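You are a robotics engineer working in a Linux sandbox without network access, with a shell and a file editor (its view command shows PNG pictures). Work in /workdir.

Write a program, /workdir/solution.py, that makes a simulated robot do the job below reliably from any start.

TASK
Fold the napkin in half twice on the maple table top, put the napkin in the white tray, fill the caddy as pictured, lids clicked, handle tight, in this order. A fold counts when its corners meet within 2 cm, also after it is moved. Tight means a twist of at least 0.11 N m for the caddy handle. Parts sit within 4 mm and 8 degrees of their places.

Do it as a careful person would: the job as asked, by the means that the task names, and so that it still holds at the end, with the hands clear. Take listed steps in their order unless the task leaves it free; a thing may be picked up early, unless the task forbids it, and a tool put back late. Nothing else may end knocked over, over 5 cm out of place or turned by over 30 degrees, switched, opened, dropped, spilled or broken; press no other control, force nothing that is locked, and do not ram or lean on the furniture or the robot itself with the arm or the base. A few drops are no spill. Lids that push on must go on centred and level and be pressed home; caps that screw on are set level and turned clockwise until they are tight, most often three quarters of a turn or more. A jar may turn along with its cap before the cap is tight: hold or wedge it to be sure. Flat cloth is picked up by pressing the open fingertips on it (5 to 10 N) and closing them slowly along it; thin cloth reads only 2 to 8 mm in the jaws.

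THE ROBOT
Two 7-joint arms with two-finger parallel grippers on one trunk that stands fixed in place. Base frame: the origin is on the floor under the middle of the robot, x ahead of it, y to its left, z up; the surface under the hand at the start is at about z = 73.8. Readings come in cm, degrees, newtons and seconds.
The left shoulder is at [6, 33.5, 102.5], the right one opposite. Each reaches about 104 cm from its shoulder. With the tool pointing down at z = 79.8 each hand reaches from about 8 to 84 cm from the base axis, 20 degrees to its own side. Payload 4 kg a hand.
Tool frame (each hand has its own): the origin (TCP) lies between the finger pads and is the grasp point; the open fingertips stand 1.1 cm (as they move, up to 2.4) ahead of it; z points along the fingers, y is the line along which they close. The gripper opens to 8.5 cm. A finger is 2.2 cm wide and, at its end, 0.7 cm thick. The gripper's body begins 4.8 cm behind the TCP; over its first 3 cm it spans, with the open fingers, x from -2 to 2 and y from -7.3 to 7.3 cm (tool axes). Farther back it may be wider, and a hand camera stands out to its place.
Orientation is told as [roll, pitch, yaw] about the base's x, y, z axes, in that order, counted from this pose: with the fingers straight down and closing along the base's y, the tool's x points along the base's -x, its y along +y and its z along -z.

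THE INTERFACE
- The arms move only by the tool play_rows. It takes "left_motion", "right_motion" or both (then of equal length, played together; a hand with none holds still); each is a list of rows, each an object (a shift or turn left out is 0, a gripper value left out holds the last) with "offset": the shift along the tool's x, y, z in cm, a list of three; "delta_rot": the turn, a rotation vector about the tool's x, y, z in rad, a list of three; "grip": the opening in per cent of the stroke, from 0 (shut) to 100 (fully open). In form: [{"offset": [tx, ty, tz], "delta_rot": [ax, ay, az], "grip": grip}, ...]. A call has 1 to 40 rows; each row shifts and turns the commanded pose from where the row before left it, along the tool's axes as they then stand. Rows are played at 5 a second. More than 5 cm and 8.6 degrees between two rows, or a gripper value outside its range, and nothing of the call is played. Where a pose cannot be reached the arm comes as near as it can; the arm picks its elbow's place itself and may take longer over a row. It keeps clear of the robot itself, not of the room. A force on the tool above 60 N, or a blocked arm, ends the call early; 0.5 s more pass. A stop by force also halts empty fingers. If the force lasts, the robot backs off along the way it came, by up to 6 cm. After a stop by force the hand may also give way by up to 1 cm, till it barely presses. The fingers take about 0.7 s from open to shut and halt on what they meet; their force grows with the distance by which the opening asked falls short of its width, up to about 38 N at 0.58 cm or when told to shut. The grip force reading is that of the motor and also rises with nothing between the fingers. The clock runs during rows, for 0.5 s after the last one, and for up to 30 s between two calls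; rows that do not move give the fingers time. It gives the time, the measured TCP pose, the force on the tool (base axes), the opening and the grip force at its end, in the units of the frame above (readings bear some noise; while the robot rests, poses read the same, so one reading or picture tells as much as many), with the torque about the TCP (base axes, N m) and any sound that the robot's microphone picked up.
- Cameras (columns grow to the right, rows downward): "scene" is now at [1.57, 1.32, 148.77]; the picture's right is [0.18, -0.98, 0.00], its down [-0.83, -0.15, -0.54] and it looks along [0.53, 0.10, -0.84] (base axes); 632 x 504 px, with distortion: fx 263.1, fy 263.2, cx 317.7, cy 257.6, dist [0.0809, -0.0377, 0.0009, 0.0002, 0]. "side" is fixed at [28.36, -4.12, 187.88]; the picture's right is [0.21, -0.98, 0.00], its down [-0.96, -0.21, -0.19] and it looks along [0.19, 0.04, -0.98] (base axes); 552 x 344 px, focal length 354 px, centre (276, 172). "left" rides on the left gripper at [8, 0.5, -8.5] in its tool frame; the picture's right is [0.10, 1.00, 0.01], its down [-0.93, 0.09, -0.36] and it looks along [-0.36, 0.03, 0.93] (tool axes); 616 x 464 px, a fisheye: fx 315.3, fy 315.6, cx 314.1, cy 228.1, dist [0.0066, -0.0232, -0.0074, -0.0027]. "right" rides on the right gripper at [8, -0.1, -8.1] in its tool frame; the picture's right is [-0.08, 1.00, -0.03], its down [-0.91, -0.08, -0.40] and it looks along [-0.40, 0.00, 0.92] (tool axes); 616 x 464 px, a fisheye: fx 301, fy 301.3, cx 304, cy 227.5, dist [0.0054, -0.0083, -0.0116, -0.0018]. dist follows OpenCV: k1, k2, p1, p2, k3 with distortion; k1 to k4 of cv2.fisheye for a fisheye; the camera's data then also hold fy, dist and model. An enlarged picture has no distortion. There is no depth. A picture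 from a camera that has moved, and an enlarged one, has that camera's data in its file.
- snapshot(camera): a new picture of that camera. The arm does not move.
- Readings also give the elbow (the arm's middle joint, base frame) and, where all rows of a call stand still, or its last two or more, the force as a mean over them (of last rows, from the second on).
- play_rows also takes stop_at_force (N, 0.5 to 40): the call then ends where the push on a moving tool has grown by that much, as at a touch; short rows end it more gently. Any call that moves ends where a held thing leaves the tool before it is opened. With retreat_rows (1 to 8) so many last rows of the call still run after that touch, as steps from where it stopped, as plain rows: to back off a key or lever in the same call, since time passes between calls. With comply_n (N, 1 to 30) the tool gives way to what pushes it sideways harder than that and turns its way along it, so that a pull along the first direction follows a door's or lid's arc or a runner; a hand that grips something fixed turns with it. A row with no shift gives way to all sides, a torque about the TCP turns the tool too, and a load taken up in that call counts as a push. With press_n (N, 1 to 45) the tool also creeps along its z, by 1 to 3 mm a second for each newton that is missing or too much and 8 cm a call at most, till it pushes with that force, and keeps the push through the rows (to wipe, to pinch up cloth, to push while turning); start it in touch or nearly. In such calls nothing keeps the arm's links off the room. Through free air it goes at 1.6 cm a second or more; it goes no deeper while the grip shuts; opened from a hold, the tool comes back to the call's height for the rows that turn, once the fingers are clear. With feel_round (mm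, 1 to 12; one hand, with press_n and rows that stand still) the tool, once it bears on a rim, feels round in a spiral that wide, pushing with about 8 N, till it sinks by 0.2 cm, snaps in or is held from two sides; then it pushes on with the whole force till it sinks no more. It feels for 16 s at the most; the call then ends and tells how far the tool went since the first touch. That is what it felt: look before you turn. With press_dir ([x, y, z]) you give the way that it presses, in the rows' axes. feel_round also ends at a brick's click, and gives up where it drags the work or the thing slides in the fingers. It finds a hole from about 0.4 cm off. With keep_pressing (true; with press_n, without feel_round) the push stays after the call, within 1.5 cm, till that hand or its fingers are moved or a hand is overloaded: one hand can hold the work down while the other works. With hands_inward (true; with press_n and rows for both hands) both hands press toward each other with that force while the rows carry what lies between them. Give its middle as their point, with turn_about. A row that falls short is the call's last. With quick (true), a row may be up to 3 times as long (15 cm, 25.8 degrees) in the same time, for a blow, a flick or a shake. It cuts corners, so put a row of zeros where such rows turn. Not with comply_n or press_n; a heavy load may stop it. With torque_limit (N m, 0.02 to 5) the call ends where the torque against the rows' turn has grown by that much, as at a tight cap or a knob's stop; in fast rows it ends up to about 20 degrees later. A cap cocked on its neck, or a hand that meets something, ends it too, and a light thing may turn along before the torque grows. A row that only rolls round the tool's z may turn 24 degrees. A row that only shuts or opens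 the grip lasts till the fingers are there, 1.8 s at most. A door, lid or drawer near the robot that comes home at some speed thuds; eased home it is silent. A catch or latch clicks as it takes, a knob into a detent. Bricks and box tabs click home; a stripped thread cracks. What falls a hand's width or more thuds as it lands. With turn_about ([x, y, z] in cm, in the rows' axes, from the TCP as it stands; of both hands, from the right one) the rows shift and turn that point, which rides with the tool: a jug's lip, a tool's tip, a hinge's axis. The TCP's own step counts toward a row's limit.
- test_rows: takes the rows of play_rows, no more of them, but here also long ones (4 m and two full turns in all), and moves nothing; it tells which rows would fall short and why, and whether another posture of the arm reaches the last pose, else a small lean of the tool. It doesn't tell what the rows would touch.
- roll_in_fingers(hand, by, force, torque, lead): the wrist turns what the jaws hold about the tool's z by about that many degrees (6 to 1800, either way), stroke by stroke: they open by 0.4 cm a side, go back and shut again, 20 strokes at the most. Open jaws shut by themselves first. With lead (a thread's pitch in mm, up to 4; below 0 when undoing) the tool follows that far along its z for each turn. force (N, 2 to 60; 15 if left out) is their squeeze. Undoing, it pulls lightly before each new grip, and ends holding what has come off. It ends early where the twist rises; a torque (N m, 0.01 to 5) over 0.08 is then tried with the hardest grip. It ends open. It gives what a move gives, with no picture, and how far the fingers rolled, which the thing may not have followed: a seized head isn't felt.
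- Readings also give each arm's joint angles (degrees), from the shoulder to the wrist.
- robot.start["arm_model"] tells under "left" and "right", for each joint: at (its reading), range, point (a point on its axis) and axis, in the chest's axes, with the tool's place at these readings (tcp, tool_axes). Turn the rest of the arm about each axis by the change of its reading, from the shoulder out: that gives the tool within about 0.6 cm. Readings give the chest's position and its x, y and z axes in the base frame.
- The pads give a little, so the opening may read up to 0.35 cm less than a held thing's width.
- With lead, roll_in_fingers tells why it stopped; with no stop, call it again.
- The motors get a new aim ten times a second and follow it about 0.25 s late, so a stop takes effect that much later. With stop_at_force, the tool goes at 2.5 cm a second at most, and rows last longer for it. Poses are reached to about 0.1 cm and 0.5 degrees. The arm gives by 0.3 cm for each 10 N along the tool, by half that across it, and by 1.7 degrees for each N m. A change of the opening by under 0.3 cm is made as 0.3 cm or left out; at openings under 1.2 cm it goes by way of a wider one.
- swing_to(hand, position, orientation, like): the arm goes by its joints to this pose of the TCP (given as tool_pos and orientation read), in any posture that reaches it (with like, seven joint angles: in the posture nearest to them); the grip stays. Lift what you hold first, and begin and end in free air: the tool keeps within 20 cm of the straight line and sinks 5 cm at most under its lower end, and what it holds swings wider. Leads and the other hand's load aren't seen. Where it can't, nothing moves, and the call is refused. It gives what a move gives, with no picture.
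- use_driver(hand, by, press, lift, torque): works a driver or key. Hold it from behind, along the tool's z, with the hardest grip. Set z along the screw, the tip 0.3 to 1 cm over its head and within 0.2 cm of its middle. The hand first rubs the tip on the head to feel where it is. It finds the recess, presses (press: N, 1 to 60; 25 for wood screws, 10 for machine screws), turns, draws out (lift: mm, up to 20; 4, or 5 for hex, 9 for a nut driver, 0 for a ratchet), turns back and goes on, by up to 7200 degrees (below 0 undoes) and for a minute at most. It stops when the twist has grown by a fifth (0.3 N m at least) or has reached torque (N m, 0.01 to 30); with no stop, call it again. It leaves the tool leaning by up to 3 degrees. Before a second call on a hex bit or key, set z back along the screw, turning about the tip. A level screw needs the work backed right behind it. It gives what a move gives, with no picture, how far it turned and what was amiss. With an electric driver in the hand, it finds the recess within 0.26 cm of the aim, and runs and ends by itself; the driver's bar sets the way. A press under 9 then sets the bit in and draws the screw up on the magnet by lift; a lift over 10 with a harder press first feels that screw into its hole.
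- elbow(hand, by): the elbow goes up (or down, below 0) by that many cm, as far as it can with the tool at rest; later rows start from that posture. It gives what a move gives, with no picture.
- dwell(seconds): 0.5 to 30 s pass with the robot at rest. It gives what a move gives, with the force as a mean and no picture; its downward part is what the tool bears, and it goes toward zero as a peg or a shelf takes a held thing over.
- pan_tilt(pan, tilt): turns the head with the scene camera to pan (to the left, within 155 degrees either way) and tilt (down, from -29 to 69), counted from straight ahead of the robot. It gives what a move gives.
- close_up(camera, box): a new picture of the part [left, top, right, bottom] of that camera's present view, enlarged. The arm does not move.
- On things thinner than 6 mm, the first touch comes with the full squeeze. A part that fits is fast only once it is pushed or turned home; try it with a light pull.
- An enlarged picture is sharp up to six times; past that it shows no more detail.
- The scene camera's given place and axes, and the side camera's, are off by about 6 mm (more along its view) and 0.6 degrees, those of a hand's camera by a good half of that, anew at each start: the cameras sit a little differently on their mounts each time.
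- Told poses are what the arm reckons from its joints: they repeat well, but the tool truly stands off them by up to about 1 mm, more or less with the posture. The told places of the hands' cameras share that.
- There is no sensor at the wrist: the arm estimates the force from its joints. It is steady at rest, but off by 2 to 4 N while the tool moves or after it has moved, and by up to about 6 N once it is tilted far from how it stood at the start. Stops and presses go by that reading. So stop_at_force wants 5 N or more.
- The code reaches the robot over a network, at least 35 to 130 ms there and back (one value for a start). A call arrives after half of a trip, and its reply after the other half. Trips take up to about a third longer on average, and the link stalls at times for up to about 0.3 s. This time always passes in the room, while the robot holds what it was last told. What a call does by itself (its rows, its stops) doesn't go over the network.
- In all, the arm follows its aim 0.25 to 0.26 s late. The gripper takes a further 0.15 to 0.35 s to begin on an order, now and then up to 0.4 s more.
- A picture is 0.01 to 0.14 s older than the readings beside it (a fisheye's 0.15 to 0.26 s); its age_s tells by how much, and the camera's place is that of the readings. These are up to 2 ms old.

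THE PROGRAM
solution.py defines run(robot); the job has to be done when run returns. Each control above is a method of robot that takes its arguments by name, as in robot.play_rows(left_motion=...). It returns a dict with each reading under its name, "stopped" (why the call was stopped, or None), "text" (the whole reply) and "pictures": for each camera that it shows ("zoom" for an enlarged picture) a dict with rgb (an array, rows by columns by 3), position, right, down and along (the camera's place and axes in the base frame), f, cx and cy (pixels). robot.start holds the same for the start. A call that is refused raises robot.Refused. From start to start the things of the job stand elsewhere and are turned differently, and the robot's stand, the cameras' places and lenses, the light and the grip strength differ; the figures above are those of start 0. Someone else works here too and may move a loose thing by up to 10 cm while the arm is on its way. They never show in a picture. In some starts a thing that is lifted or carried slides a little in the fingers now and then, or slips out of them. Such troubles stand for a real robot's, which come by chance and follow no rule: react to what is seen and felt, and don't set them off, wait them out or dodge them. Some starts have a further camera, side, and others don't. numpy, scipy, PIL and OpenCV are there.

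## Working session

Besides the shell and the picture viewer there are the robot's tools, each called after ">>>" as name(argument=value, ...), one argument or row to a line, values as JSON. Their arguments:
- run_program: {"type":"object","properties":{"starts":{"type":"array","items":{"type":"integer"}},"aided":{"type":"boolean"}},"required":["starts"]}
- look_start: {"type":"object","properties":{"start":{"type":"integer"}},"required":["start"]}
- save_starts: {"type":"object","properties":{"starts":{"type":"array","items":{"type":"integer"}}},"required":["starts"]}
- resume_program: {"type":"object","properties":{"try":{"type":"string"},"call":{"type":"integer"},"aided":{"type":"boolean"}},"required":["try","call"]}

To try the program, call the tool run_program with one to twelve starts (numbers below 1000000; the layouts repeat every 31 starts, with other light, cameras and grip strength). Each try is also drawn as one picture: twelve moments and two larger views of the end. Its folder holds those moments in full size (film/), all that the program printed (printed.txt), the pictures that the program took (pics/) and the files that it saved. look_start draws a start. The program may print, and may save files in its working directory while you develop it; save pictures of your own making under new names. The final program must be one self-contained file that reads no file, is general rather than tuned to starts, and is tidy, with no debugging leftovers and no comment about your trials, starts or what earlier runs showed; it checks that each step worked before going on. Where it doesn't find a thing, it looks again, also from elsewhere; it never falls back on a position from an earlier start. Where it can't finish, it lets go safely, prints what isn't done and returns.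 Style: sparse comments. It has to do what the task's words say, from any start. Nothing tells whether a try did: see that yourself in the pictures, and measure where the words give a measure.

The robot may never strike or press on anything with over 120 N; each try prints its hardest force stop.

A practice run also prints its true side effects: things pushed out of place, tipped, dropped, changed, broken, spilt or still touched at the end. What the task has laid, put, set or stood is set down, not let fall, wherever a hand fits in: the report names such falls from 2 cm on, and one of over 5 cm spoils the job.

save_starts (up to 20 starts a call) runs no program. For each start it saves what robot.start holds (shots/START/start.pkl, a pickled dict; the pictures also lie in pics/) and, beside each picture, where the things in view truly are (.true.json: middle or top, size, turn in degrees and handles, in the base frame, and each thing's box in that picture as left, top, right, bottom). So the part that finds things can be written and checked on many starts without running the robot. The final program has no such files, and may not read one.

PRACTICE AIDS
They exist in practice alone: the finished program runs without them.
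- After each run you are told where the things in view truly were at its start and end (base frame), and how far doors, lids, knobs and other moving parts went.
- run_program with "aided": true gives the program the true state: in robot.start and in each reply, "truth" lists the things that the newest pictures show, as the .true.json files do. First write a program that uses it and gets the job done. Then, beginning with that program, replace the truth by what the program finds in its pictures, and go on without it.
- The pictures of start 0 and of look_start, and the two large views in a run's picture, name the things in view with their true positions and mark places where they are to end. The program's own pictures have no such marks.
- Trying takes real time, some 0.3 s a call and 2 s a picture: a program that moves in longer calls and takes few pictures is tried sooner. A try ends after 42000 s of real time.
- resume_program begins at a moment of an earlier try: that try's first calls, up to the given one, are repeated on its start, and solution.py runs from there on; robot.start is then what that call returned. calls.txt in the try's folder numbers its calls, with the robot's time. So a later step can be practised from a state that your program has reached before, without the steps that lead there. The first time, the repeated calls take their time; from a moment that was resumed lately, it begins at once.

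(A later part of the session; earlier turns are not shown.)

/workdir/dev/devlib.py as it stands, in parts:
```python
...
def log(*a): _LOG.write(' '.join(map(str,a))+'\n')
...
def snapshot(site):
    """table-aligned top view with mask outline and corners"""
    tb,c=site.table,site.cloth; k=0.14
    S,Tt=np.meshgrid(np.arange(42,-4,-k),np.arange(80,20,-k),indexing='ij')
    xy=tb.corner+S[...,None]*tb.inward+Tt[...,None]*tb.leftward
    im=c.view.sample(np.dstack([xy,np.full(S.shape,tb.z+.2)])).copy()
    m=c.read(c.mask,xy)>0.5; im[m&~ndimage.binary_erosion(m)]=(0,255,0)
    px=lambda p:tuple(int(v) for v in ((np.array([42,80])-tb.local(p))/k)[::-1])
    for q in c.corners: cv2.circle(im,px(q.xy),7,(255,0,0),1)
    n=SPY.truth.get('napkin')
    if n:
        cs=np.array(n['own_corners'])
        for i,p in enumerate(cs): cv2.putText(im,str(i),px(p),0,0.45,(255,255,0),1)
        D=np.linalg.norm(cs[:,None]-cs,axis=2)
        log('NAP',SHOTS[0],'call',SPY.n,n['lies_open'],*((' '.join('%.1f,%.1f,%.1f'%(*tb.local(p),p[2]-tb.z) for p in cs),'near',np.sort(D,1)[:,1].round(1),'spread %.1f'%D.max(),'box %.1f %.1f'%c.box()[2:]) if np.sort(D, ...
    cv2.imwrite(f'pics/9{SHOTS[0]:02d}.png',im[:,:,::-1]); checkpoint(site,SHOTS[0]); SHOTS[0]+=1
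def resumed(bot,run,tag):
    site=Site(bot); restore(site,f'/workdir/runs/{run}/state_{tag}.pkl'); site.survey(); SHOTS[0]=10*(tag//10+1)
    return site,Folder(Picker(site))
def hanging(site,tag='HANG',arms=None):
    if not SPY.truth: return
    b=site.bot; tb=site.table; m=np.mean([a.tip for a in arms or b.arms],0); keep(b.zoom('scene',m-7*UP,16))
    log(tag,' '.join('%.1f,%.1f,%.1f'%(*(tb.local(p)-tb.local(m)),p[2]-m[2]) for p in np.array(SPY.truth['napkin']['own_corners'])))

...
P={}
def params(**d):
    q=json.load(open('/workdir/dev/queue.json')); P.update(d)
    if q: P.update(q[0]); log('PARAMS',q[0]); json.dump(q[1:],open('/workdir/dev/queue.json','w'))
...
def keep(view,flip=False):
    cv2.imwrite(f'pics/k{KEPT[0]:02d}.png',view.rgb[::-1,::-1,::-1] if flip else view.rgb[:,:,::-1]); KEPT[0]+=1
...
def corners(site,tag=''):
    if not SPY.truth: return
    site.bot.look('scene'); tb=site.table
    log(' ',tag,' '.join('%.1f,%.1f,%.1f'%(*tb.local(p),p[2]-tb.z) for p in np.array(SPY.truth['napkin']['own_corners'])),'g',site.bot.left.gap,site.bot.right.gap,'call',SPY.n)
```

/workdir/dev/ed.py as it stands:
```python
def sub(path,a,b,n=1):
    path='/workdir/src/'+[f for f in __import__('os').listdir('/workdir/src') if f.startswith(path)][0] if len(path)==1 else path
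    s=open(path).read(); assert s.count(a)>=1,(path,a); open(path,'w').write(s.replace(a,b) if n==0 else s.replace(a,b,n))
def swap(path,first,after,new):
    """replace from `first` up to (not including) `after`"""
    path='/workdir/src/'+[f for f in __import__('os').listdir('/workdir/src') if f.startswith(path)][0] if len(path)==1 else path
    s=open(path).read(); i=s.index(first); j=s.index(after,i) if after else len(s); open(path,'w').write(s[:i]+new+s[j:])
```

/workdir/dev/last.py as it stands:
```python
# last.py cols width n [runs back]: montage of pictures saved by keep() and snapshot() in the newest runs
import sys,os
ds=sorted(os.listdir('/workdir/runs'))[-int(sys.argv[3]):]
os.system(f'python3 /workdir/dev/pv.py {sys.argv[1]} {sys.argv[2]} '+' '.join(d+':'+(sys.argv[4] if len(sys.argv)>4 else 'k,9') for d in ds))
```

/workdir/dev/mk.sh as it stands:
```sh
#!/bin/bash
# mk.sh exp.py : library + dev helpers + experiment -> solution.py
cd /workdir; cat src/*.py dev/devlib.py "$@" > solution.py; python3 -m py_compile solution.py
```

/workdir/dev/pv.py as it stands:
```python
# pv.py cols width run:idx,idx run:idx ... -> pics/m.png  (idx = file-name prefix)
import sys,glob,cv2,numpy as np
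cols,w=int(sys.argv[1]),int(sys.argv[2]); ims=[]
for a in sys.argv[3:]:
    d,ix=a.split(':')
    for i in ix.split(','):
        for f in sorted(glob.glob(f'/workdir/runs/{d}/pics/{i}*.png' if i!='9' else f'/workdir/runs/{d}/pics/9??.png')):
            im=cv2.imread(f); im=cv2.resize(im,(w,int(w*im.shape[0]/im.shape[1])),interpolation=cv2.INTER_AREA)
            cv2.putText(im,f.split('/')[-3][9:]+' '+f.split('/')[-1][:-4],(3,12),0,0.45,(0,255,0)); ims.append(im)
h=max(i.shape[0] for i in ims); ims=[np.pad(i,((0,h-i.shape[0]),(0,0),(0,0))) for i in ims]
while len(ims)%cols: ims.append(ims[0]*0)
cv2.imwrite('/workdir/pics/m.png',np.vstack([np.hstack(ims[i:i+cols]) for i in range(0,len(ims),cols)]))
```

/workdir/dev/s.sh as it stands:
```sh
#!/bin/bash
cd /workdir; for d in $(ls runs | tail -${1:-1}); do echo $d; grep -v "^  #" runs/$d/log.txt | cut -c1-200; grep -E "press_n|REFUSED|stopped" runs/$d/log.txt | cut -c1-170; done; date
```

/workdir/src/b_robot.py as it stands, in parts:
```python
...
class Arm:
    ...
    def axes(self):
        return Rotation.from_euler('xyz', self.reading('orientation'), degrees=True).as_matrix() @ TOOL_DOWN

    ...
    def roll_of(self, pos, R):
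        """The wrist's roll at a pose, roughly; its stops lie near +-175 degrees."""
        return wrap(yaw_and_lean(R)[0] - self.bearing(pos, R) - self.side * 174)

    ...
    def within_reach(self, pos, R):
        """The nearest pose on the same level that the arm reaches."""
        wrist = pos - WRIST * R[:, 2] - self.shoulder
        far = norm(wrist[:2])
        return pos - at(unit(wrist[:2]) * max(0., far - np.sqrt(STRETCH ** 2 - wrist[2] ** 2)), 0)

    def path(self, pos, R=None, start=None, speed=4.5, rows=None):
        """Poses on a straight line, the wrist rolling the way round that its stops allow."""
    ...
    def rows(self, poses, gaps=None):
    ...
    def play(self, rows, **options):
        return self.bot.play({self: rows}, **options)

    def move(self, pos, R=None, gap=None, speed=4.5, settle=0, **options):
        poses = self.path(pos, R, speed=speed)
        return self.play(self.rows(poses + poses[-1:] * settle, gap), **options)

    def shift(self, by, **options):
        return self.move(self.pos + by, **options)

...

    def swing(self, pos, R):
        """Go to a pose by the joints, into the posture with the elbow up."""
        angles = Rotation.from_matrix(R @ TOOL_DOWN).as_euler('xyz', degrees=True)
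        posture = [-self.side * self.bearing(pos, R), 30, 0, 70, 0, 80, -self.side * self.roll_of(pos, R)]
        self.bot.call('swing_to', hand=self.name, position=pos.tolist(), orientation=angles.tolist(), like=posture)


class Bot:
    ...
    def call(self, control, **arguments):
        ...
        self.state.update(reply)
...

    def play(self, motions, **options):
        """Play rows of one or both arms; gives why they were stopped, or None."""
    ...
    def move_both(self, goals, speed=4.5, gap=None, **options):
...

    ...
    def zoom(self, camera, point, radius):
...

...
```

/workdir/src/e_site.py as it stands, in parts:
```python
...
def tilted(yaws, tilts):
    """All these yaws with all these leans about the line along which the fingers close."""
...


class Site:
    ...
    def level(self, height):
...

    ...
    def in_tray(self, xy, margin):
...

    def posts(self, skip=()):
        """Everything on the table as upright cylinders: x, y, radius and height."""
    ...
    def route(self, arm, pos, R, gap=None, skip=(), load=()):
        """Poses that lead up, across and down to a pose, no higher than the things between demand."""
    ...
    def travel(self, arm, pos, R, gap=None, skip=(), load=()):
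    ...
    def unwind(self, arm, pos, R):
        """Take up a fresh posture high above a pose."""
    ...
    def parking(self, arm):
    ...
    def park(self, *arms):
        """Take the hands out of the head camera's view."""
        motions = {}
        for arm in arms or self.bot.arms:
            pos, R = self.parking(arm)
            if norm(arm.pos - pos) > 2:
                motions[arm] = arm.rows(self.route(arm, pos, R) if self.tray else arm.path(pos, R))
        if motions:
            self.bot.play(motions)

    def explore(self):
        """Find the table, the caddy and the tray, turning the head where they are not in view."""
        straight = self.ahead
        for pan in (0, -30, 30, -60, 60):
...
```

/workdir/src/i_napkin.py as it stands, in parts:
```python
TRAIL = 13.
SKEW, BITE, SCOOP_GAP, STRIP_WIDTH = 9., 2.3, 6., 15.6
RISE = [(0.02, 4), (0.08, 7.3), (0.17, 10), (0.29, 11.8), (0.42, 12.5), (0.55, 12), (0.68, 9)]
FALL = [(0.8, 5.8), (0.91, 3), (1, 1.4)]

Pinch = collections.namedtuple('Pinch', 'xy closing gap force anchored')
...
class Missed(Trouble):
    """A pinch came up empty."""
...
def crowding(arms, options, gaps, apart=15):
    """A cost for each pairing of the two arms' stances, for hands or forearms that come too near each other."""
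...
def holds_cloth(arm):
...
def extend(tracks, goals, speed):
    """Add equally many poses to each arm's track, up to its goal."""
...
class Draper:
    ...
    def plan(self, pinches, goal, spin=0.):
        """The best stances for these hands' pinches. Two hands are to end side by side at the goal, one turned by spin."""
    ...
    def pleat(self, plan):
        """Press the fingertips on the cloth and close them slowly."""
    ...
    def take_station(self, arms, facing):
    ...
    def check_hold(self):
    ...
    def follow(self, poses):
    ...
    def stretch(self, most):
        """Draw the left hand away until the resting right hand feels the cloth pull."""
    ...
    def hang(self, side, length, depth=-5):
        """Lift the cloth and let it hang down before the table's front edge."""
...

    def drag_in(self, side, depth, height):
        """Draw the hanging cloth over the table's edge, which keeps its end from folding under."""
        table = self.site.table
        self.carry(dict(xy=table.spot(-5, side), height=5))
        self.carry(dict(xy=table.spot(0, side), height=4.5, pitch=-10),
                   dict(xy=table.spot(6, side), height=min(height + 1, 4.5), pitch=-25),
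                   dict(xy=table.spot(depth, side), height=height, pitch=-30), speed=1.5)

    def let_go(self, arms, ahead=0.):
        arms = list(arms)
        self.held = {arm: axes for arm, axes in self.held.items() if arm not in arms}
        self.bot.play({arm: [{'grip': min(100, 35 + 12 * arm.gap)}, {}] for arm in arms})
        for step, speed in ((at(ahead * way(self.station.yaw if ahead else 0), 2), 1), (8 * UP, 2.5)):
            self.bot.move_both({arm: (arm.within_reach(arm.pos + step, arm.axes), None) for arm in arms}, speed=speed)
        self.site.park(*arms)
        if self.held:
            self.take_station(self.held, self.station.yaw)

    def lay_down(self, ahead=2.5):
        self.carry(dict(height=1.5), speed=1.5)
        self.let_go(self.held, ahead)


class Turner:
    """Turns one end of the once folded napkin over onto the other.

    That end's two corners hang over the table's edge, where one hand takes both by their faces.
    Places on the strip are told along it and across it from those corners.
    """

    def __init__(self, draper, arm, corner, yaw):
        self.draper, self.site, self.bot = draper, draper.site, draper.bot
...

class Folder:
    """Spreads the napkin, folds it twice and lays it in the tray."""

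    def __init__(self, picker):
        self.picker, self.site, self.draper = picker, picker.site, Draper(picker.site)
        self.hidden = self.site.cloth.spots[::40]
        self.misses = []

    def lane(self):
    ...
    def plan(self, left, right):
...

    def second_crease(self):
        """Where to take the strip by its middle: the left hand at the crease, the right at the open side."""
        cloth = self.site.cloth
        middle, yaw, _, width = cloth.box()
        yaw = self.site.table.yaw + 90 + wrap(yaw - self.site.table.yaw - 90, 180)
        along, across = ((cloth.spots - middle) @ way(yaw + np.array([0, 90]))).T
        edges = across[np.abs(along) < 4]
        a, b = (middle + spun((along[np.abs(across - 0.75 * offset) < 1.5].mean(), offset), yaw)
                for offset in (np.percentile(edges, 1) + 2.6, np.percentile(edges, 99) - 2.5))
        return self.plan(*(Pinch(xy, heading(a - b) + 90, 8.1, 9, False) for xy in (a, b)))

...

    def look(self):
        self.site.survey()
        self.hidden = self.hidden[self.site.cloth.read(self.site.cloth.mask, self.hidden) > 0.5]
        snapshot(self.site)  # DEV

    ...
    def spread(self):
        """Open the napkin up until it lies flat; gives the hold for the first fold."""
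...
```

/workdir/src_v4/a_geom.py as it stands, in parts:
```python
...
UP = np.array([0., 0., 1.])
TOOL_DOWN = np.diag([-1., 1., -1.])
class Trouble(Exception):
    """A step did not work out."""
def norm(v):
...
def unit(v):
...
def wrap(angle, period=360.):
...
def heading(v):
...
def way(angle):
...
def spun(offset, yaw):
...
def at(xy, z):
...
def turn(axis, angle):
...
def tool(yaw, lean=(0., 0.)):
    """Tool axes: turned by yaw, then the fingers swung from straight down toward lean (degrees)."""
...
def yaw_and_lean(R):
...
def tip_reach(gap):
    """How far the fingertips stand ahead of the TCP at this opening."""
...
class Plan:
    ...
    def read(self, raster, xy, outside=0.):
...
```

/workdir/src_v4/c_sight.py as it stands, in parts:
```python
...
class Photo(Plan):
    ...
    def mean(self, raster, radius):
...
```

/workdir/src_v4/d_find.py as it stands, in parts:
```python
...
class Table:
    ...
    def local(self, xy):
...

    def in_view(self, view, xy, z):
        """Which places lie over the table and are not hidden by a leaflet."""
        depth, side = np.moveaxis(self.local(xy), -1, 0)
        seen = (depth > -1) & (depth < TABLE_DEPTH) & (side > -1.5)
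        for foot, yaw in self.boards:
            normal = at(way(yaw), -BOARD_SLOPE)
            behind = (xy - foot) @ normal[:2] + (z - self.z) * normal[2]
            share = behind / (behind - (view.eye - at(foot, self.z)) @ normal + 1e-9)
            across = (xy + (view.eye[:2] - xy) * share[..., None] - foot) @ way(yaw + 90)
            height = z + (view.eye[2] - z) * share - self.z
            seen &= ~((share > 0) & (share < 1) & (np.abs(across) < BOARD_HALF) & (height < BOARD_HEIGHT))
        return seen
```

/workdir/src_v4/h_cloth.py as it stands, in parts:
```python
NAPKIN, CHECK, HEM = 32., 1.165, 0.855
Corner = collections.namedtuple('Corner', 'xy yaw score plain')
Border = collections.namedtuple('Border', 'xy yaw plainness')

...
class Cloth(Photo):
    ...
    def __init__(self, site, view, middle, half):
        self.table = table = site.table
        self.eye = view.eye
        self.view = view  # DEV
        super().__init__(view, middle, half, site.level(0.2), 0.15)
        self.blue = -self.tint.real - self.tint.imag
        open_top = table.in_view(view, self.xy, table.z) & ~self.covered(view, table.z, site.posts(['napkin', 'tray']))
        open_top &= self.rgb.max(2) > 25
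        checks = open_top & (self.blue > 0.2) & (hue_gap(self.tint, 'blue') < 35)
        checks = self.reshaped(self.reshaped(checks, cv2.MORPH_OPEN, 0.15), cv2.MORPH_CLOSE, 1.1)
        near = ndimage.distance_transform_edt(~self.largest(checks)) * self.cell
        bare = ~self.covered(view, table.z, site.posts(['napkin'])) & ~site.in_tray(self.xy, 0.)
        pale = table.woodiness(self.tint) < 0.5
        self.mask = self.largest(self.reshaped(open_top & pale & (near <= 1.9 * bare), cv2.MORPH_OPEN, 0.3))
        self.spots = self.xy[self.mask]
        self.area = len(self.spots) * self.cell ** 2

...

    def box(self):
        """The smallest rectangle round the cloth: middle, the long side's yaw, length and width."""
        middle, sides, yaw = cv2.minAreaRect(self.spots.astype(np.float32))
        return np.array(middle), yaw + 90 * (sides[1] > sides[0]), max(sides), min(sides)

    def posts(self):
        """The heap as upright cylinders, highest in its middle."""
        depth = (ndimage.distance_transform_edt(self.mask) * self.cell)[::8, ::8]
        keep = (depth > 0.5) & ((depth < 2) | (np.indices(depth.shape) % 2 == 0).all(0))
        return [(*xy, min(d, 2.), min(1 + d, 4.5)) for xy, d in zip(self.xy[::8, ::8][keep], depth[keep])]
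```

View /workdir/pics/m.png

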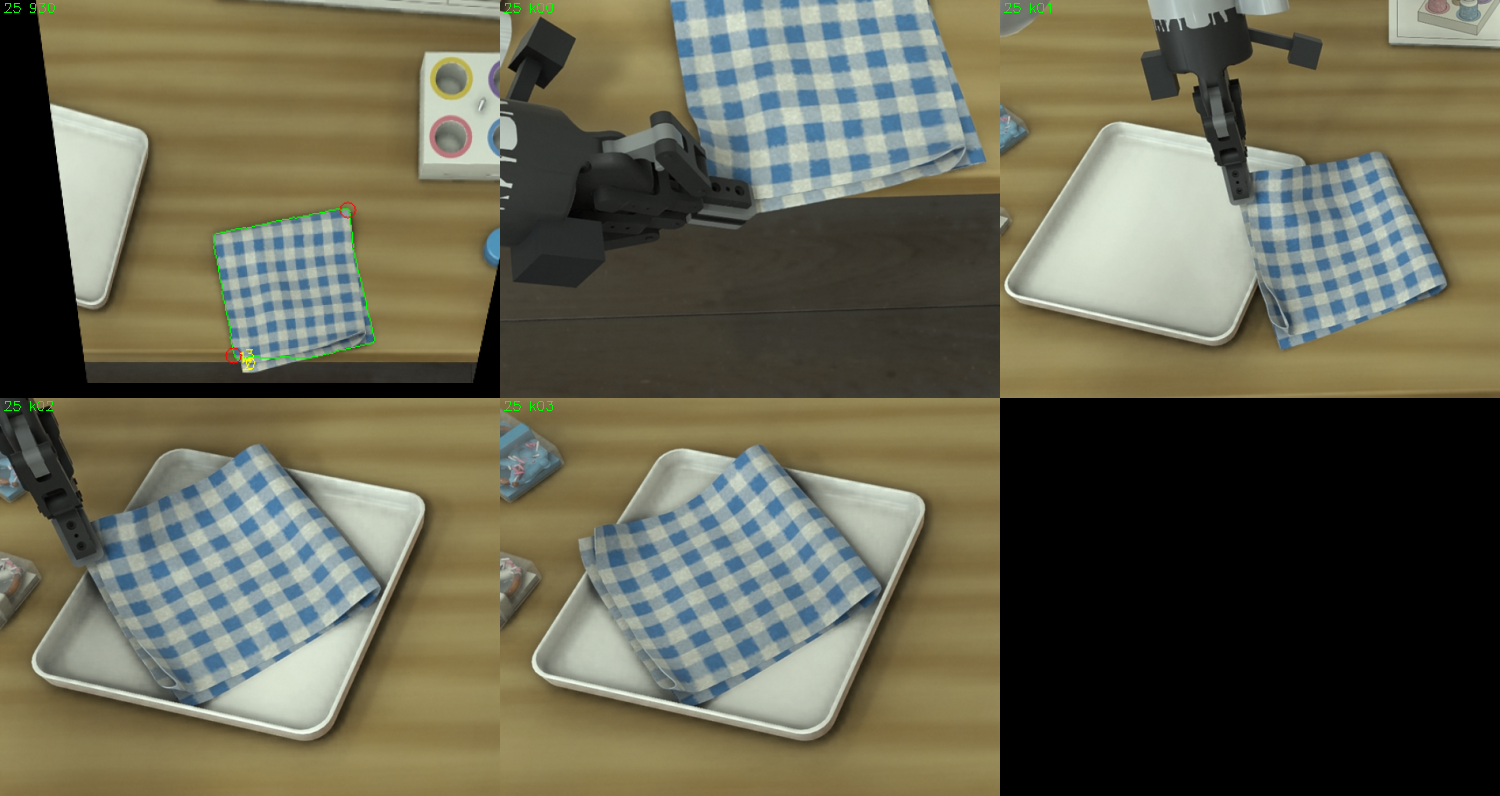

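```bash
cd /workdir
cp -r src src_v5 && python3 - <<'EOF'
exec(open('dev/ed.py').read())
sub('d','''    def in_view(self, view, xy, z):''','''    def in_view(self, view, xy, z, overhang=1.):''')
sub('d','(depth > -1) &','(depth > -overhang) &')
sub('h',"table.in_view(view, self.xy, table.z) &","table.in_view(view, self.xy, table.z, 5) &")
sub('h',"& ~site.in_tray(self.xy, 0.)\n","& ~site.in_tray(self.xy, 0.)\n        bare &= table.local(self.xy)[..., 0] > -0.5\n")
swap('h','    def box(self):','    def posts(self):','''    def packet(self, facing):
        """The folded cloth as a rectangle that faces about this way. The hem is its near side, from left to right."""
        yaw = facing + wrap(cv2.minAreaRect(self.spots.astype(np.float32))[2] - facing, 90)
        ahead, aside = (self.spots @ way(yaw + np.array([0, 90]))).T
        hem = []
        for side in (1, -1):
            near = ahead[side * aside > (side * aside).max() - 4].min()
            hem.append(spun((near, side * (side * aside[ahead < near + 4]).max()), yaw))
        depths = [np.ptp(ahead[np.abs(aside - middle) < 1]) for middle in np.percentile(aside, [15, 30, 50, 70, 85])]
        return Packet(np.array(hem), heading(hem[0] - hem[1]) - 90, norm(hem[0] - hem[1]), np.median(depths), self.area)

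''')
sub('h',"Border = collections","Packet = collections.namedtuple('Packet', 'hem yaw length depth area')\nBorder = collections")

sub('b','''    def swing(self, pos, R):''','''    def raise_elbow(self):
        if abs(self.joints[2]) > 12:
            with contextlib.suppress(self.bot.robot.Refused):
                self.bot.call('elbow', hand=self.name, by=25)

    def swing(self, pos, R):''')
sub('e','''        if motions:
            self.bot.play(motions)
''','''        if motions:
            self.bot.play(motions)
        for arm in motions:
            if arm.joints[5] < 0 or arm.joints[1] < -10 or norm(arm.pos - self.parking(arm)[0]) > 5:
                self.unwind(arm, *self.parking(arm))
''')

sub('i',"SKEW, BITE, SCOOP_GAP, STRIP_WIDTH = 9., 2.3, 6., 15.6","SKEW, OVERHANG, BITE, SCOOP_GAP, STRIP_WIDTH = 9., 2.9, 2.3, 6., 15.7")
swap('i','    def drag_in(self','    def let_go(self','''    def drag_in(self, side, depth, height, skew=0.):
        """Draw the hanging cloth over the table's edge, which keeps its end from folding under."""
        table = self.site.table
        self.carry(dict(xy=table.spot(-5, side), height=5))
        self.carry(dict(xy=table.spot(0, side), height=4.5, pitch=-10),
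                   dict(xy=table.spot(6, side + 0.03 * skew), height=height + 1, pitch=-25, yaw=table.yaw + skew / 2),
                   dict(xy=table.spot(depth, side + 0.14 * skew), height=height, pitch=-30, yaw=table.yaw + skew),
                   speed=1.5)

''')
swap('i','class Turner:','class Folder:','''    def slide(self, middle, spread, stops):
        """Press the open fingertips on the folded cloth and slide it through these places and turns."""
        site, options = self.site, []
        yaws, leans = tilted([spread + 90, spread - 90], range(-30, 31, 5))
        for arm in self.bot.arms:
            legs = [site.stances(arm, at(xy, site.level(0.9)), tip_reach(SCOOP_GAP), yaws + spin,
                                 leans @ turn(UP, -spin)[:2, :2], SCOOP_GAP, ['napkin']) for xy, spin in [(middle, 0), *stops]]
            for stances in zip(*legs):
                rolls = [arm.roll_of(pos, R) for _, pos, R in stances]
                options.append((sum(stance.cost for stance in stances) + 300 * (np.abs(np.diff(rolls)).max() > 180), arm, stances))
        cost, arm, ((_, pos, R), *stances) = min(options, key=lambda option: option[0])
        log('slide', arm.name, round(cost))  # DEV
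        site.travel(arm, arm.within_reach(pos + 5 * UP, R), R, SCOOP_GAP)
        arm.move(pos, R, speed=1)
        tracks = {arm: [(pos, R)]}
        for stance in stances:
            extend(tracks, {arm: stance[1:]}, 0.8)
        arm.play([{}] * 3 + arm.rows(tracks[arm]) + [{}], press_n=5)
        arm.move(arm.within_reach(arm.pos + 6 * UP, arm.axes), speed=1.5)


class Overhang:
    """Corners of the folded napkin that hang over the table's edge, where a hand can take them all by their faces.

    Places on the cloth are told from these corners: along the hem that runs by the table's edge, and across it.
    """

    def __init__(self, draper, arm, corner, facing):
        self.draper, self.site, self.bot = draper, draper.site, draper.bot
        self.arm, self.corner, self.yaw = arm, corner, facing - 90 * arm.side
        self.frame = np.array([way(self.yaw), way(facing)])

    def stance(self):
        """The pose that has the lower finger beneath the corners."""
        arm, table = self.arm, self.site.table
        start = self.corner + BITE * self.frame[0]
        spot = start - self.frame[1] * (table.local(start)[0] + 1.8) / (self.frame[1] @ table.inward)
        splay, lean, roll = np.array(list(itertools.product(range(0, 21, 5), range(55, 81, 5), range(0, 31, 10)))).T
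        headings = self.yaw + arm.side * splay
        yaws, leans = headings - arm.side * (90 + roll), (way(headings) * lean).T
        points = at(spot, table.z - 2.8) + arm.side * SCOOP_GAP / 2 * tool(yaws, leans)[..., 1]
        stances = self.site.stances(arm, points, tip_reach(SCOOP_GAP), yaws, leans, SCOOP_GAP, ['napkin'])
        return min((stance._replace(cost=stance.cost + 0.3 * turned) for stance, turned in zip(stances, splay + roll)),
                   key=lambda stance: stance.cost)

    def cramp(self, length):
        """A cost for things that stand where cloth of this length would lie."""
        spots = self.corner + list(itertools.product(np.linspace(0, length, 17), range(0, 17, 2))) @ self.frame
        room = self.site.room(np.c_[spots, np.full(len(spots), self.site.table.z)], 0., ['napkin'])
        return 25 * max(0, 2.5 - room.min())

    def take(self):
        arm, site = self.arm, self.site
        _, pos, R = self.stance()
        before = pos - at(6 * unit(R[:2, 2]), 0)
        poses = site.route(arm, before, R, SCOOP_GAP)
        for leg in np.array_split(range(len(poses)), 3):
            arm.play(arm.rows([poses[i] for i in leg], SCOOP_GAP)) if norm(arm.pos - poses[leg[0]][0]) < 4.9 else None
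            arm.raise_elbow()
        site.travel(arm, before, R, SCOOP_GAP)
        arm.move(pos, R, speed=1, stop_at_force=10)
        arm.move(pos + at(-0.3 * site.table.inward, 3), R, speed=0.7)
        gaps = np.linspace(SCOOP_GAP, 0, 9)
        poses = [(arm.pos - R @ [0, arm.side * (SCOOP_GAP - gap) / 2, tip_reach(gap) - tip_reach(SCOOP_GAP)], R) for gap in gaps]
        arm.play(arm.rows(poses, [*gaps[1:], 0]) + [{'grip': 0}])
        if not holds_cloth(arm):
            self.release([arm])
            raise Missed('the fingers did not catch the overhanging corners')

    def release(self, arms):
        """Draw the fingers off the cloth's end, which then falls forward."""
        self.draper.held = {}
        self.bot.play({arm: [{'grip': min(100, 15 + 12 * arm.gap)}] for arm in arms})
        tracks = {arm: arm.path(arm.within_reach(arm.pos - 4 * arm.axes[:, 2], arm.axes), rows=6) for arm in arms}
        self.bot.play({arm: arm.rows(track, np.linspace(2, 4.5, 6)) for arm, track in tracks.items()})
        self.bot.move_both({arm: (arm.within_reach(arm.pos + 6 * UP, arm.axes), None) for arm in arms})


class Turner(Overhang):
    """Turns the overhanging end of the once folded napkin over onto the other end."""

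    def cost(self):
        ends = {self.arm: (NAPKIN - 3, 1), self.arm.other: (NAPKIN - 4, STRIP_WIDTH)}
        far = sum(max(0, norm(self.corner + end @ self.frame - arm.shoulder[:2]) - 66) for arm, end in ends.items())
        return self.stance().cost + self.crease_hold().cost + self.cramp(NAPKIN) + 2 * far

    def crease_hold(self):
        pinch = Pinch(self.corner + (1.75, STRIP_WIDTH - 0.8) @ self.frame, self.yaw, 4.7, 10, True)
        return self.draper.plan({self.arm.other: pinch}, pinch.xy + 26 * self.frame[0])

    def carry(self, goals):
        """Move both hands' fingertips over an arch to their goals, leaning back more and more."""
        site, arms = self.site, self.bot.arms
        tracks = {arm: [(arm.pos, arm.axes)] for arm in arms}
        tweaks = np.array(list(itertools.product(range(-15, 16, 5), repeat=2)))
        for share, height in ARCH:
            options, costs = [], []
            for arm in arms:
                yaw, lean = yaw_and_lean(arm.axes)
                tip = at(arm.tip[:2] + share * (goals[arm] - arm.tip[:2]), site.level(height))
                yaws = np.full(len(tweaks), yaw + min(1, 2 * share) * wrap(self.yaw + 90 - yaw, 180))
                lean = lean + share * ((-25, 15 * (arm is self.arm)) @ self.frame - lean)
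                leans = yaw_and_lean(tracks[arm][-1][1])[1] + tweaks
                options.append(site.stances(arm, tip, tip_reach(0), yaws, leans, 3 * share, ['napkin'], lean))
                costs.append([stance.cost for stance in options[-1]])
            costs = np.add.outer(*costs) + crowding(arms, options, (0, 0), 0)
            best = np.unravel_index(costs.argmin(), costs.shape)
            extend(tracks, {arm: stances[i][1:] for arm, stances, i in zip(arms, options, best)}, 1.8)
        log('arc', round(costs.min()), [(self.frame @ yaw_and_lean(t[-1][1])[1]).round().tolist() for t in tracks.values()])  # DEV
        self.draper.follow(tracks)

    def turn_over(self, target):
        arm, other = self.arm, self.arm.other
        self.take()
        bites = {arm: (-3.2, (arm.tip[:2] - self.corner) @ self.frame[1] + 0.4), other: (-3.5, STRIP_WIDTH - 0.8)}
        arm.shift(at(0.8 * self.frame[1], 0.8))
        try:
            self.draper.pleat(self.crease_hold())
            corners(self.site, 'held')  # DEV
            self.draper.held = dict.fromkeys(self.bot.arms, TOOL_DOWN)
            self.draper.check_hold()
            self.carry({hand: target + bite @ self.frame for hand, bite in bites.items()})
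            corners(self.site, 'over')  # DEV
        finally:
            self.release([hand for hand in self.bot.arms if hand.gap < 2.5])


class Tower(Overhang):
    """Tows the twice folded napkin by its four corners over the rim into the tray."""

    def cost(self):
        return self.stance().cost + self.cramp(NAPKIN / 2)

    def landing(self, end, facing):
        """The cost of ending there with the napkin facing that way, and the best way for the hand to face."""
        (yaw, lean), options = yaw_and_lean(self.arm.axes), []
        for turned in range(0, 91, 15):
            spin = facing + turned - 135 - heading(lean) - 90
            leans = np.outer(np.arange(-30, 46, 5), way(heading(lean) + spin))
            stance = self.site.stance(self.arm, at(end, self.site.level(1.8)), tip_reach(0), np.full(len(leans), yaw + spin),
                                      leans, 3., ['napkin'], leans[-1])
            options.append((stance.cost + 0.3 * abs(turned - 20), turned))
        return min(options)

    def track(self):
        """The stations that leave the trailing napkin square in the tray."""
        site, tray, tracks = self.site, self.site.tray, []
        start, facing = self.arm.tip[:2], self.yaw - 135
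        lead = 11.1 - (self.corner - start) @ way(facing)
        for way_in in tray.yaw + np.arange(45, 360, 90):
            end = tray.xy + lead * way(way_in)
            cost, turned = self.landing(end, way_in)
            for aside, run_up in itertools.product(range(-40, 41, 10), (4, 8, 14, 20)):
                via, tail = tray.xy - run_up * way(way_in + aside), start - TRAIL * way(facing)
                spots, yaws = np.vstack([np.linspace(start, via, 12)[1:], np.linspace(via, end, 12)[1:]]), []
                for xy in spots:
                    tail = xy - TRAIL * unit(xy - tail)
                    yaws.append(facing + wrap(heading(xy - tail) - facing))
                middles = np.c_[spots - lead * way(yaws).T, np.full(len(spots), site.table.z)]
                room = min(site.room(middles, 0., ['napkin', 'tray']).min(), site.table.local(middles)[:, 0].min() + 5)
                turns = wrap(np.diff([facing, heading(via - start), heading(end - via)]))
                flaws = (3 * abs(wrap(yaws[-1] - way_in)) + np.sum(turns ** 2) / 300 + 3 * max(0, abs(turns[0]) - 95)
                         + 8 * max(0, 12 - room) + 2 * max(0, norm(via - self.arm.shoulder[:2]) - 72))
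                tracks.append((cost + flaws, spots, yaws + np.linspace(0, turned, len(yaws)) - facing))
        cost, spots, spins = min(tracks, key=lambda track: track[0])
        log('track', round(cost), site.table.local(spots[[0, 10, -1]]).round().tolist(), spins[[10, -1]].round())  # DEV
        return [dict(xy=xy, yaw=self.draper.station.yaw + spin, height=5, pitch=-45) for xy, spin in zip(spots, spins)]

    def tow(self):
        arm, draper = self.arm, self.draper
        self.take()
        corners(self.site, 'taken')  # DEV
        yaw, lean = yaw_and_lean(arm.axes)
        draper.take_station([arm], heading(-lean))
        draper.station = draper.station._replace(pitch=-norm(lean))
        draper.held, draper.steady = {arm: tool(yaw - draper.station.yaw)}, []
        try:
            track = self.track()
            draper.carry(dict(xy=draper.station.xy + self.frame[1] - self.frame[0], height=3), speed=1)
            draper.carry(*track[:-3], speed=1.5)
            draper.carry(track[-1] | dict(height=1.8), speed=1)
        finally:
            self.release([arm])


''')
sub('i','''        self.let_go(self.held, ahead)


    def slide''','''        self.let_go(self.held, ahead)

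    def slide''')
sub('i','''RISE = [(0.02, 4), (0.08, 7.3), (0.17, 10), (0.29, 11.8), (0.42, 12.5), (0.55, 12), (0.68, 9)]
FALL = [(0.8, 5.8), (0.91, 3), (1, 1.4)]''','''ARCH = [(0.02, 4), (0.08, 7.3), (0.17, 10), (0.29, 11.8), (0.42, 12.5), (0.55, 12), (0.68, 9), (0.8, 5.8), (0.91, 3), (1, 1.4)]''')
swap('i','    def second_crease(self):','    def look(self):','''    def place_for(self, kind, arms):
        """Where along the table's edge one of these hands best takes overhanging corners."""
        table, lane = self.site.table, self.lane()
        places = [kind(self.draper, arm, table.spot(-OVERHANG, lane + arm.side * side), table.yaw + arm.side * SKEW)
                  for arm in arms for side in range(4, 29, 2)]
        costs = [place.cost() + 0.3 * abs(table.local(place.corner)[1] - lane) for place in places]
        log('places', lane, np.round(costs))  # DEV
        return places[np.argmin(costs)]

    def packet(self, length, facing):
        """Look at the folded napkin. Plies that do not meet make it larger than it should be."""
        self.look()
        packet = self.site.cloth.packet(facing)
        log('packet', self.site.table.local(packet.hem).round(1).tolist(), np.round(packet[2:], 2))  # DEV
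        if not (-1.2 < packet.length - length < 1.6 and 15 < packet.depth < 17.6 and packet.area > 0.92 * packet.length * packet.depth):
            raise Trouble('the corners of the folded napkin do not meet')
        return packet

    def fold_once(self, hold, place):
        """Lift the cloth by its midline, so that the halves fall together, and draw it back onto the table."""
        draper, table = self.draper, self.site.table
        depth, side = table.local(place.corner + (NAPKIN / 2, 14.1) @ place.frame)
        skew = place.arm.side * SKEW
        draper.pinch(hold)
        draper.hang(side - 0.14 * skew, 16.5)
        draper.stretch(draper.station.span + 2.5)
        hanging(self.site)  # DEV
        draper.drag_in(side - 0.14 * skew, depth, 1.5, skew)
        draper.lay_down()
        return self.packet(NAPKIN, table.yaw)

    def fold_again(self, strip, place):
        order = slice(None, None, place.arm.side)
        amiss = (place.corner - strip.hem[order][0]) @ place.frame[1]
        if not -0.4 < amiss < 0.8:
            middle = strip.hem.mean(0) + 7.5 * way(strip.yaw)
            self.draper.slide(middle, strip.yaw + 90, [(middle + (amiss + 0.3 * np.sign(amiss)) * place.frame[1], 0)])
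            strip = self.packet(NAPKIN, strip.yaw)
        corner, target = strip.hem[order]
        Turner(self.draper, place.arm, corner, strip.yaw).turn_over(target)
        return self.packet(NAPKIN / 2, strip.yaw)

    def into_tray(self, square, turned):
        """Slide the napkin's corners over the table's edge, turned so that they come to lie on the left, and tow it."""
        site, table = self.site, self.site.table
        place = self.place_for(Tower, [site.bot.left])
        middle, spin = square.hem.mean(0) + 8 * way(square.yaw), wrap(table.yaw + SKEW - square.yaw) + turned
        stops = [(table.spot(10, self.lane()), spin / 2)] * bool(turned) + [(place.corner + (8, 7.8) @ place.frame, spin)]
        self.draper.slide(middle, square.yaw, stops)
        square = self.packet(NAPKIN / 2, table.yaw)
        Tower(self.draper, place.arm, square.hem[0], square.yaw).tow()
        self.packet(NAPKIN / 2, table.yaw)
        if site.in_tray(site.cloth.spots, 0.).mean() < 0.97:
            raise Trouble('the napkin hangs over the rim of the tray')

    def fold_away(self):
        hold = self.spread()
        place = self.place_for(Turner, self.site.bot.arms)
        square = self.fold_again(self.fold_once(hold, place), place)
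        self.into_tray(square, -90 * (place.arm.side > 0))

''')
sub('dev/devlib.py',",'box %.1f %.1f'%c.box()[2:])",")")
EOF
cat > dev/t4.py <<'EOF'
@guarded
def run(bot):
    params(run='061_start25',tag=6,arms='LR')
    site,F=resumed(bot,P['run'],P['tag']); tb=site.table; L,R=bot.arms; D=F.draper
    old=F.place_for; F.place_for=lambda k,a: old(k,a if k is Tower else [x for x in bot.arms if x.name[0].upper() in P['arms']])
    try: F.fold_away()
    finally: keep(bot.zoom('scene',at(site.tray.xy,tb.z),14))
EOF
dev/mk.sh dev/t4.py; for s in 2 7 25; do grep NAP runs/061_start$s/log.txt | cut -c1-150; done; sed -n '105,110p' runs/061_start25/calls.txt | cut -c1-100
```

```text
NAP 0 call 23 0.21
NAP 1 call 42 0.28
NAP 2 call 53 0.39
NAP 3 call 69 0.77
NAP 4 call 83 0.8
NAP 5 call 112 0.52 4.2,61.6,0.5 4.6,60.4,0.7 4.5,29.0,0.5 4.5,29.4,0.0 near [1.2 1.2 0.6 0.6] spread 32.5 box 33.1 17.0
NAP 6 call 147 0.26 3.9,39.0,0.4 6.1,38.2,1.1 6.6,37.2,0.0 6.9,37.7,0.6 near [2.4 1.1 0.8 0.8] spread 3.3 box 18.7 16.8
NAP 7 call 168 0.26 28.6,64.0,1.2 30.5,65.4,1.4 31.9,61.9,0.4 31.8,63.0,1.4 near [2.3 2.3 1.4 1.4] spread 4.0 box 18.7 17.3
NAP 0 call 23 0.23
NAP 1 call 64 0.3
NAP 2 call 66 0.24
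NAP 3 call 78 0.42
NAP 4 call 93 0.83
NAP 5 call 95 0.8
NAP 6 call 109 0.81
NAP 7 call 141 0.51 4.4,28.6,-0.0 4.1,60.2,-0.0 5.3,61.9,-0.0 4.4,29.3,0.1 near [0.7 2.1 2.1 0.7] spread 33.2 box 33.3 16.7
NAP 8 call 176 0.28 3.5,39.6,-0.0 6.4,37.0,-0.0 5.6,37.3,-0.0 6.0,38.1,-0.0 near [3.  0.9 0.9 0.9] spread 4.0 box 19.0 17.5
NAP 9 call 197 0.26 26.7,63.9,1.7 30.3,63.9,0.5 30.3,64.4,0.7 29.0,63.1,0.5 near [2.7 0.5 0.5 1.5] spread 3.8 box 17.4 15.5
NAP 0 call 23 0.24
NAP 1 call 64 0.27
NAP 2 call 66 0.24
NAP 3 call 77 0.42
NAP 4 call 92 0.84
NAP 5 call 94 0.8
NAP 6 call 108 0.89
NAP 7 call 137 0.52 4.7,30.2,0.4 4.2,62.2,0.1 4.2,62.5,0.1 4.9,31.1,0.5 near [0.9 0.3 0.3 0.9] spread 32.4 box 33.1 16.7
NAP 8 call 172 0.27 3.6,42.9,0.1 5.9,39.5,0.1 5.8,39.1,0.1 5.7,40.2,0.1 near [3.4 0.4 0.4 0.7] spread 4.4 box 18.7 17.1
NAP 9 call 193 0.25 21.4,64.9,0.5 23.3,68.1,0.6 23.3,68.4,0.7 23.6,66.4,0.5 near [2.6 0.3 0.3 1.7] spread 4.0 box 18.2 15.5
105 201.1 s close_up
106 201.2 s close_up
107 201.2 s close_up
108 201.3 s close_up
109 210.8 s play_rows
110 214.4 s play_rows
```

```bash
cd /workdir && python3 - <<'EOF'
exec(open('dev/ed.py').read())
swap('i',"        for leg in np.array_split","        site.travel(arm, before","""        arm.play(arm.rows(poses[:len(poses) // 2 + 1], SCOOP_GAP))
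        arm.raise_elbow()
""")
EOF
dev/mk.sh dev/t4.py; echo '[{"arms":"R"}]' > dev/queue.json
cat > dev/l.sh <<'EOF'
#!/bin/bash
# l.sh run from to : log lines without pictures
cd /workdir; d=${1:-$(ls runs | tail -1)}; [ "$d" = . ] && d=$(ls runs | tail -1)
awk -v a=${2:-0} -v b=${3:-99999} '/^  #/{n=substr($1,2)+0} n>=a&&n<=b' runs/$d/log.txt | grep -v -E "snapshot|close_up" | sed -E 's/play_rows //; s/ r[0-9.]+ / /; s/, /,/g; s/^ +//' | cut -c1-${4:-230}
EOF
chmod +x dev/l.sh
```

```text
(no output)
```

>>> resume_program(
  try="061_start25",
  call=108,
  aided=true,
)

```text
start 25: the program ran to its end; ended at 238 s after 21 calls; force stops 0; side effects: ws napkin is still touched; picture: runs/076_start25/film.png
truly, at the start (base frame, cm): napkin middle [69.4, 0.8, 76.4], its own corners [[61.2, 11.2, 76.5], [64.7, 2.5, 74.4], [81.5, -6.9, 74.4], [66.6, 1.4, 74.6]], 24% lying open; maple table top top [74.7, 38.1, 74.3], turned -88.0 degrees; tray top [57.7, 28.6, 74.7], turned -103.0 degrees; sprinkle caddy middle [69.8, -22.6, 76.1], turned -88.0 degrees; pink sprinkle shaker middle [58.1, -33.7, 77.3], turned 103.0 degrees; blue sprinkle shaker middle [74.8, -35.1, 77.3], turned -36.0 degrees; yellow sprinkle shaker middle [56.5, -19.1, 77.3], turned 103.0 degrees; purple sprinkle shaker middle [63.5, -42.0, 77.3], turned -84.0 degrees; pink shaker lid middle [54.5, -39.3, 75.0], turned 60.0 degrees; blue shaker lid middle [49.3, -6.8, 75.0], turned 97.0 degrees; yellow shaker lid middle [46.8, -27.5, 75.0], turned 123.0 degrees; purple shaker lid middle [46.4, -13.9, 75.0], turned 161.0 degrees; caddy handle middle [88.5, -41.1, 75.7], turned -16.0 degrees; white tray middle [57.7, 28.6, 75.3], turned -103.0 degrees; white pack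 middle [56.5, 47.1, 75.3], turned -110.0 degrees
truly, at the end (base frame, cm): napkin middle [62.6, -0.1, 74.7], its own corners [[72.0, -15.7, 75.6], [70.6, 16.1, 74.5], [48.2, 15.6, 74.4], [50.2, -16.2, 74.4]], 78% lying open; maple table top top [74.7, 38.1, 74.3], turned -88.0 degrees; tray top [57.7, 28.6, 74.7], turned -103.0 degrees; sprinkle caddy middle [69.8, -22.6, 76.1], turned -88.0 degrees; pink sprinkle shaker middle [58.1, -33.7, 77.3], turned 103.0 degrees; blue sprinkle shaker middle [74.8, -35.1, 77.3], turned -36.0 degrees; yellow sprinkle shaker middle [50.1, -33.6, 77.3], turned 93.0 degrees; purple sprinkle shaker middle [63.5, -42.0, 77.3], turned -84.0 degrees; pink shaker lid middle [54.5, -39.3, 75.0], turned 60.0 degrees; blue shaker lid middle [54.8, -26.4, 75.0], turned 127.0 degrees; yellow shaker lid middle [46.8, -27.5, 75.0], turned 123.0 degrees; purple shaker lid middle [67.2, -35.0, 75.0], turned 171.0 degrees; caddy handle middle [88.5, -41.1, 75.7], turned -16.0 degrees; caddy leaflet middle [92.6, -12.2, 87.6], turned -92.0 degrees; pink pack middle [52.1, 58.1, 75.3], turned -86.0 degrees; white pack middle [56.5, 47.1, 75.3], turned -110.0 degrees
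truly, parts that move: pink pretzel box left front ear turns from 90 (shut) to 0 (open) degrees: -0 at the start, -0 to -0 on the way, -0 at the end
```

```bash
cd /workdir && dev/s.sh; python3 dev/last.py 4 390 1 9,k
```

```text
076_start25
PARAMS {'arms': 'R'}
creases [[np.float64(0.99), np.float64(0.99), np.float64(0.99)], [np.float64(1.01), np.float64(1.01), np.float64(1.02)]] [-75, -71]
places 46.168528109204416 [121. 121. 121. 121. 108.  60.  48.  52. 104. 264. 284. 222. 339.]
pinched 5 [('left', [21.2, 58.1], 0.55), ('right', [21.5, 34.0], 0.53)]
slipped ['left']
Traceback (most recent call last):
  File "solution.py", line 2423, in run
    try: f(dev_bot(robot))
         ~^^^^^^^^^^^^^^^^
  File "solution.py", line 2477, in run
    try: F.fold_away()
         ~~~~~~~~~~~^^
  File "solution.py", line 2323, in fold_away
    square = self.fold_again(self.fold_once(hold, place), place)
                             ~~~~~~~~~~~~~~^^^^^^^^^^^^^
  File "solution.py", line 2289, in fold_once
    draper.hang(side - 0.14 * skew, 16.5)
    ~~~~~~~~~~~^^^^^^^^^^^^^^^^^^^^^^^^^^
  File "solution.py", line 1853, in hang
    self.carry(dict(height=low, span=max(0, start.span - 0.3)), speed=1)
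    ~~~~~~~~~~^^^^^^^^^^^^^^^^^^^^^^^^^^^^^^^^^^^^^^^^^^^^^^^^^^^^^^^^^^
  File "solution.py", line 1816, in carry
    self.follow(poses)
    ~~~~~~~~~~~^^^^^^^
  File "solution.py", line 1822, in follow
    self.check_hold()
    ~~~~~~~~~~~~~~~^^
  File "solution.py", line 1792, in check_hold
    raise Slipped('the napkin slipped out of the fingers')
<run_path>.Slipped: the napkin slipped out of the fingers

  #123 play_rows {'press_n': 14} r27.9 t227.9 L [62.61, 11.83, 76.85] [-0.2, -0.1, 92.8] F[-3.0, 1.2, 14.7] g0.55 j[7, 60, -30, 69, 31, 59, 48] R [63.82, -11.9, 76.82] [-
  #124 play_rows  r4.0 t229.2 L [62.49, 11.87, 79.55] [-0.1, -0.2, 93.3] F[-1.2, 0.9, -1.4] g0.0 j[6, 58, -30, 68, 29, 62, 48] R [63.64, -11.9, 79.53] [-0.1, -0.2, 92.9] 
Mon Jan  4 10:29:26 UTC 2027
```

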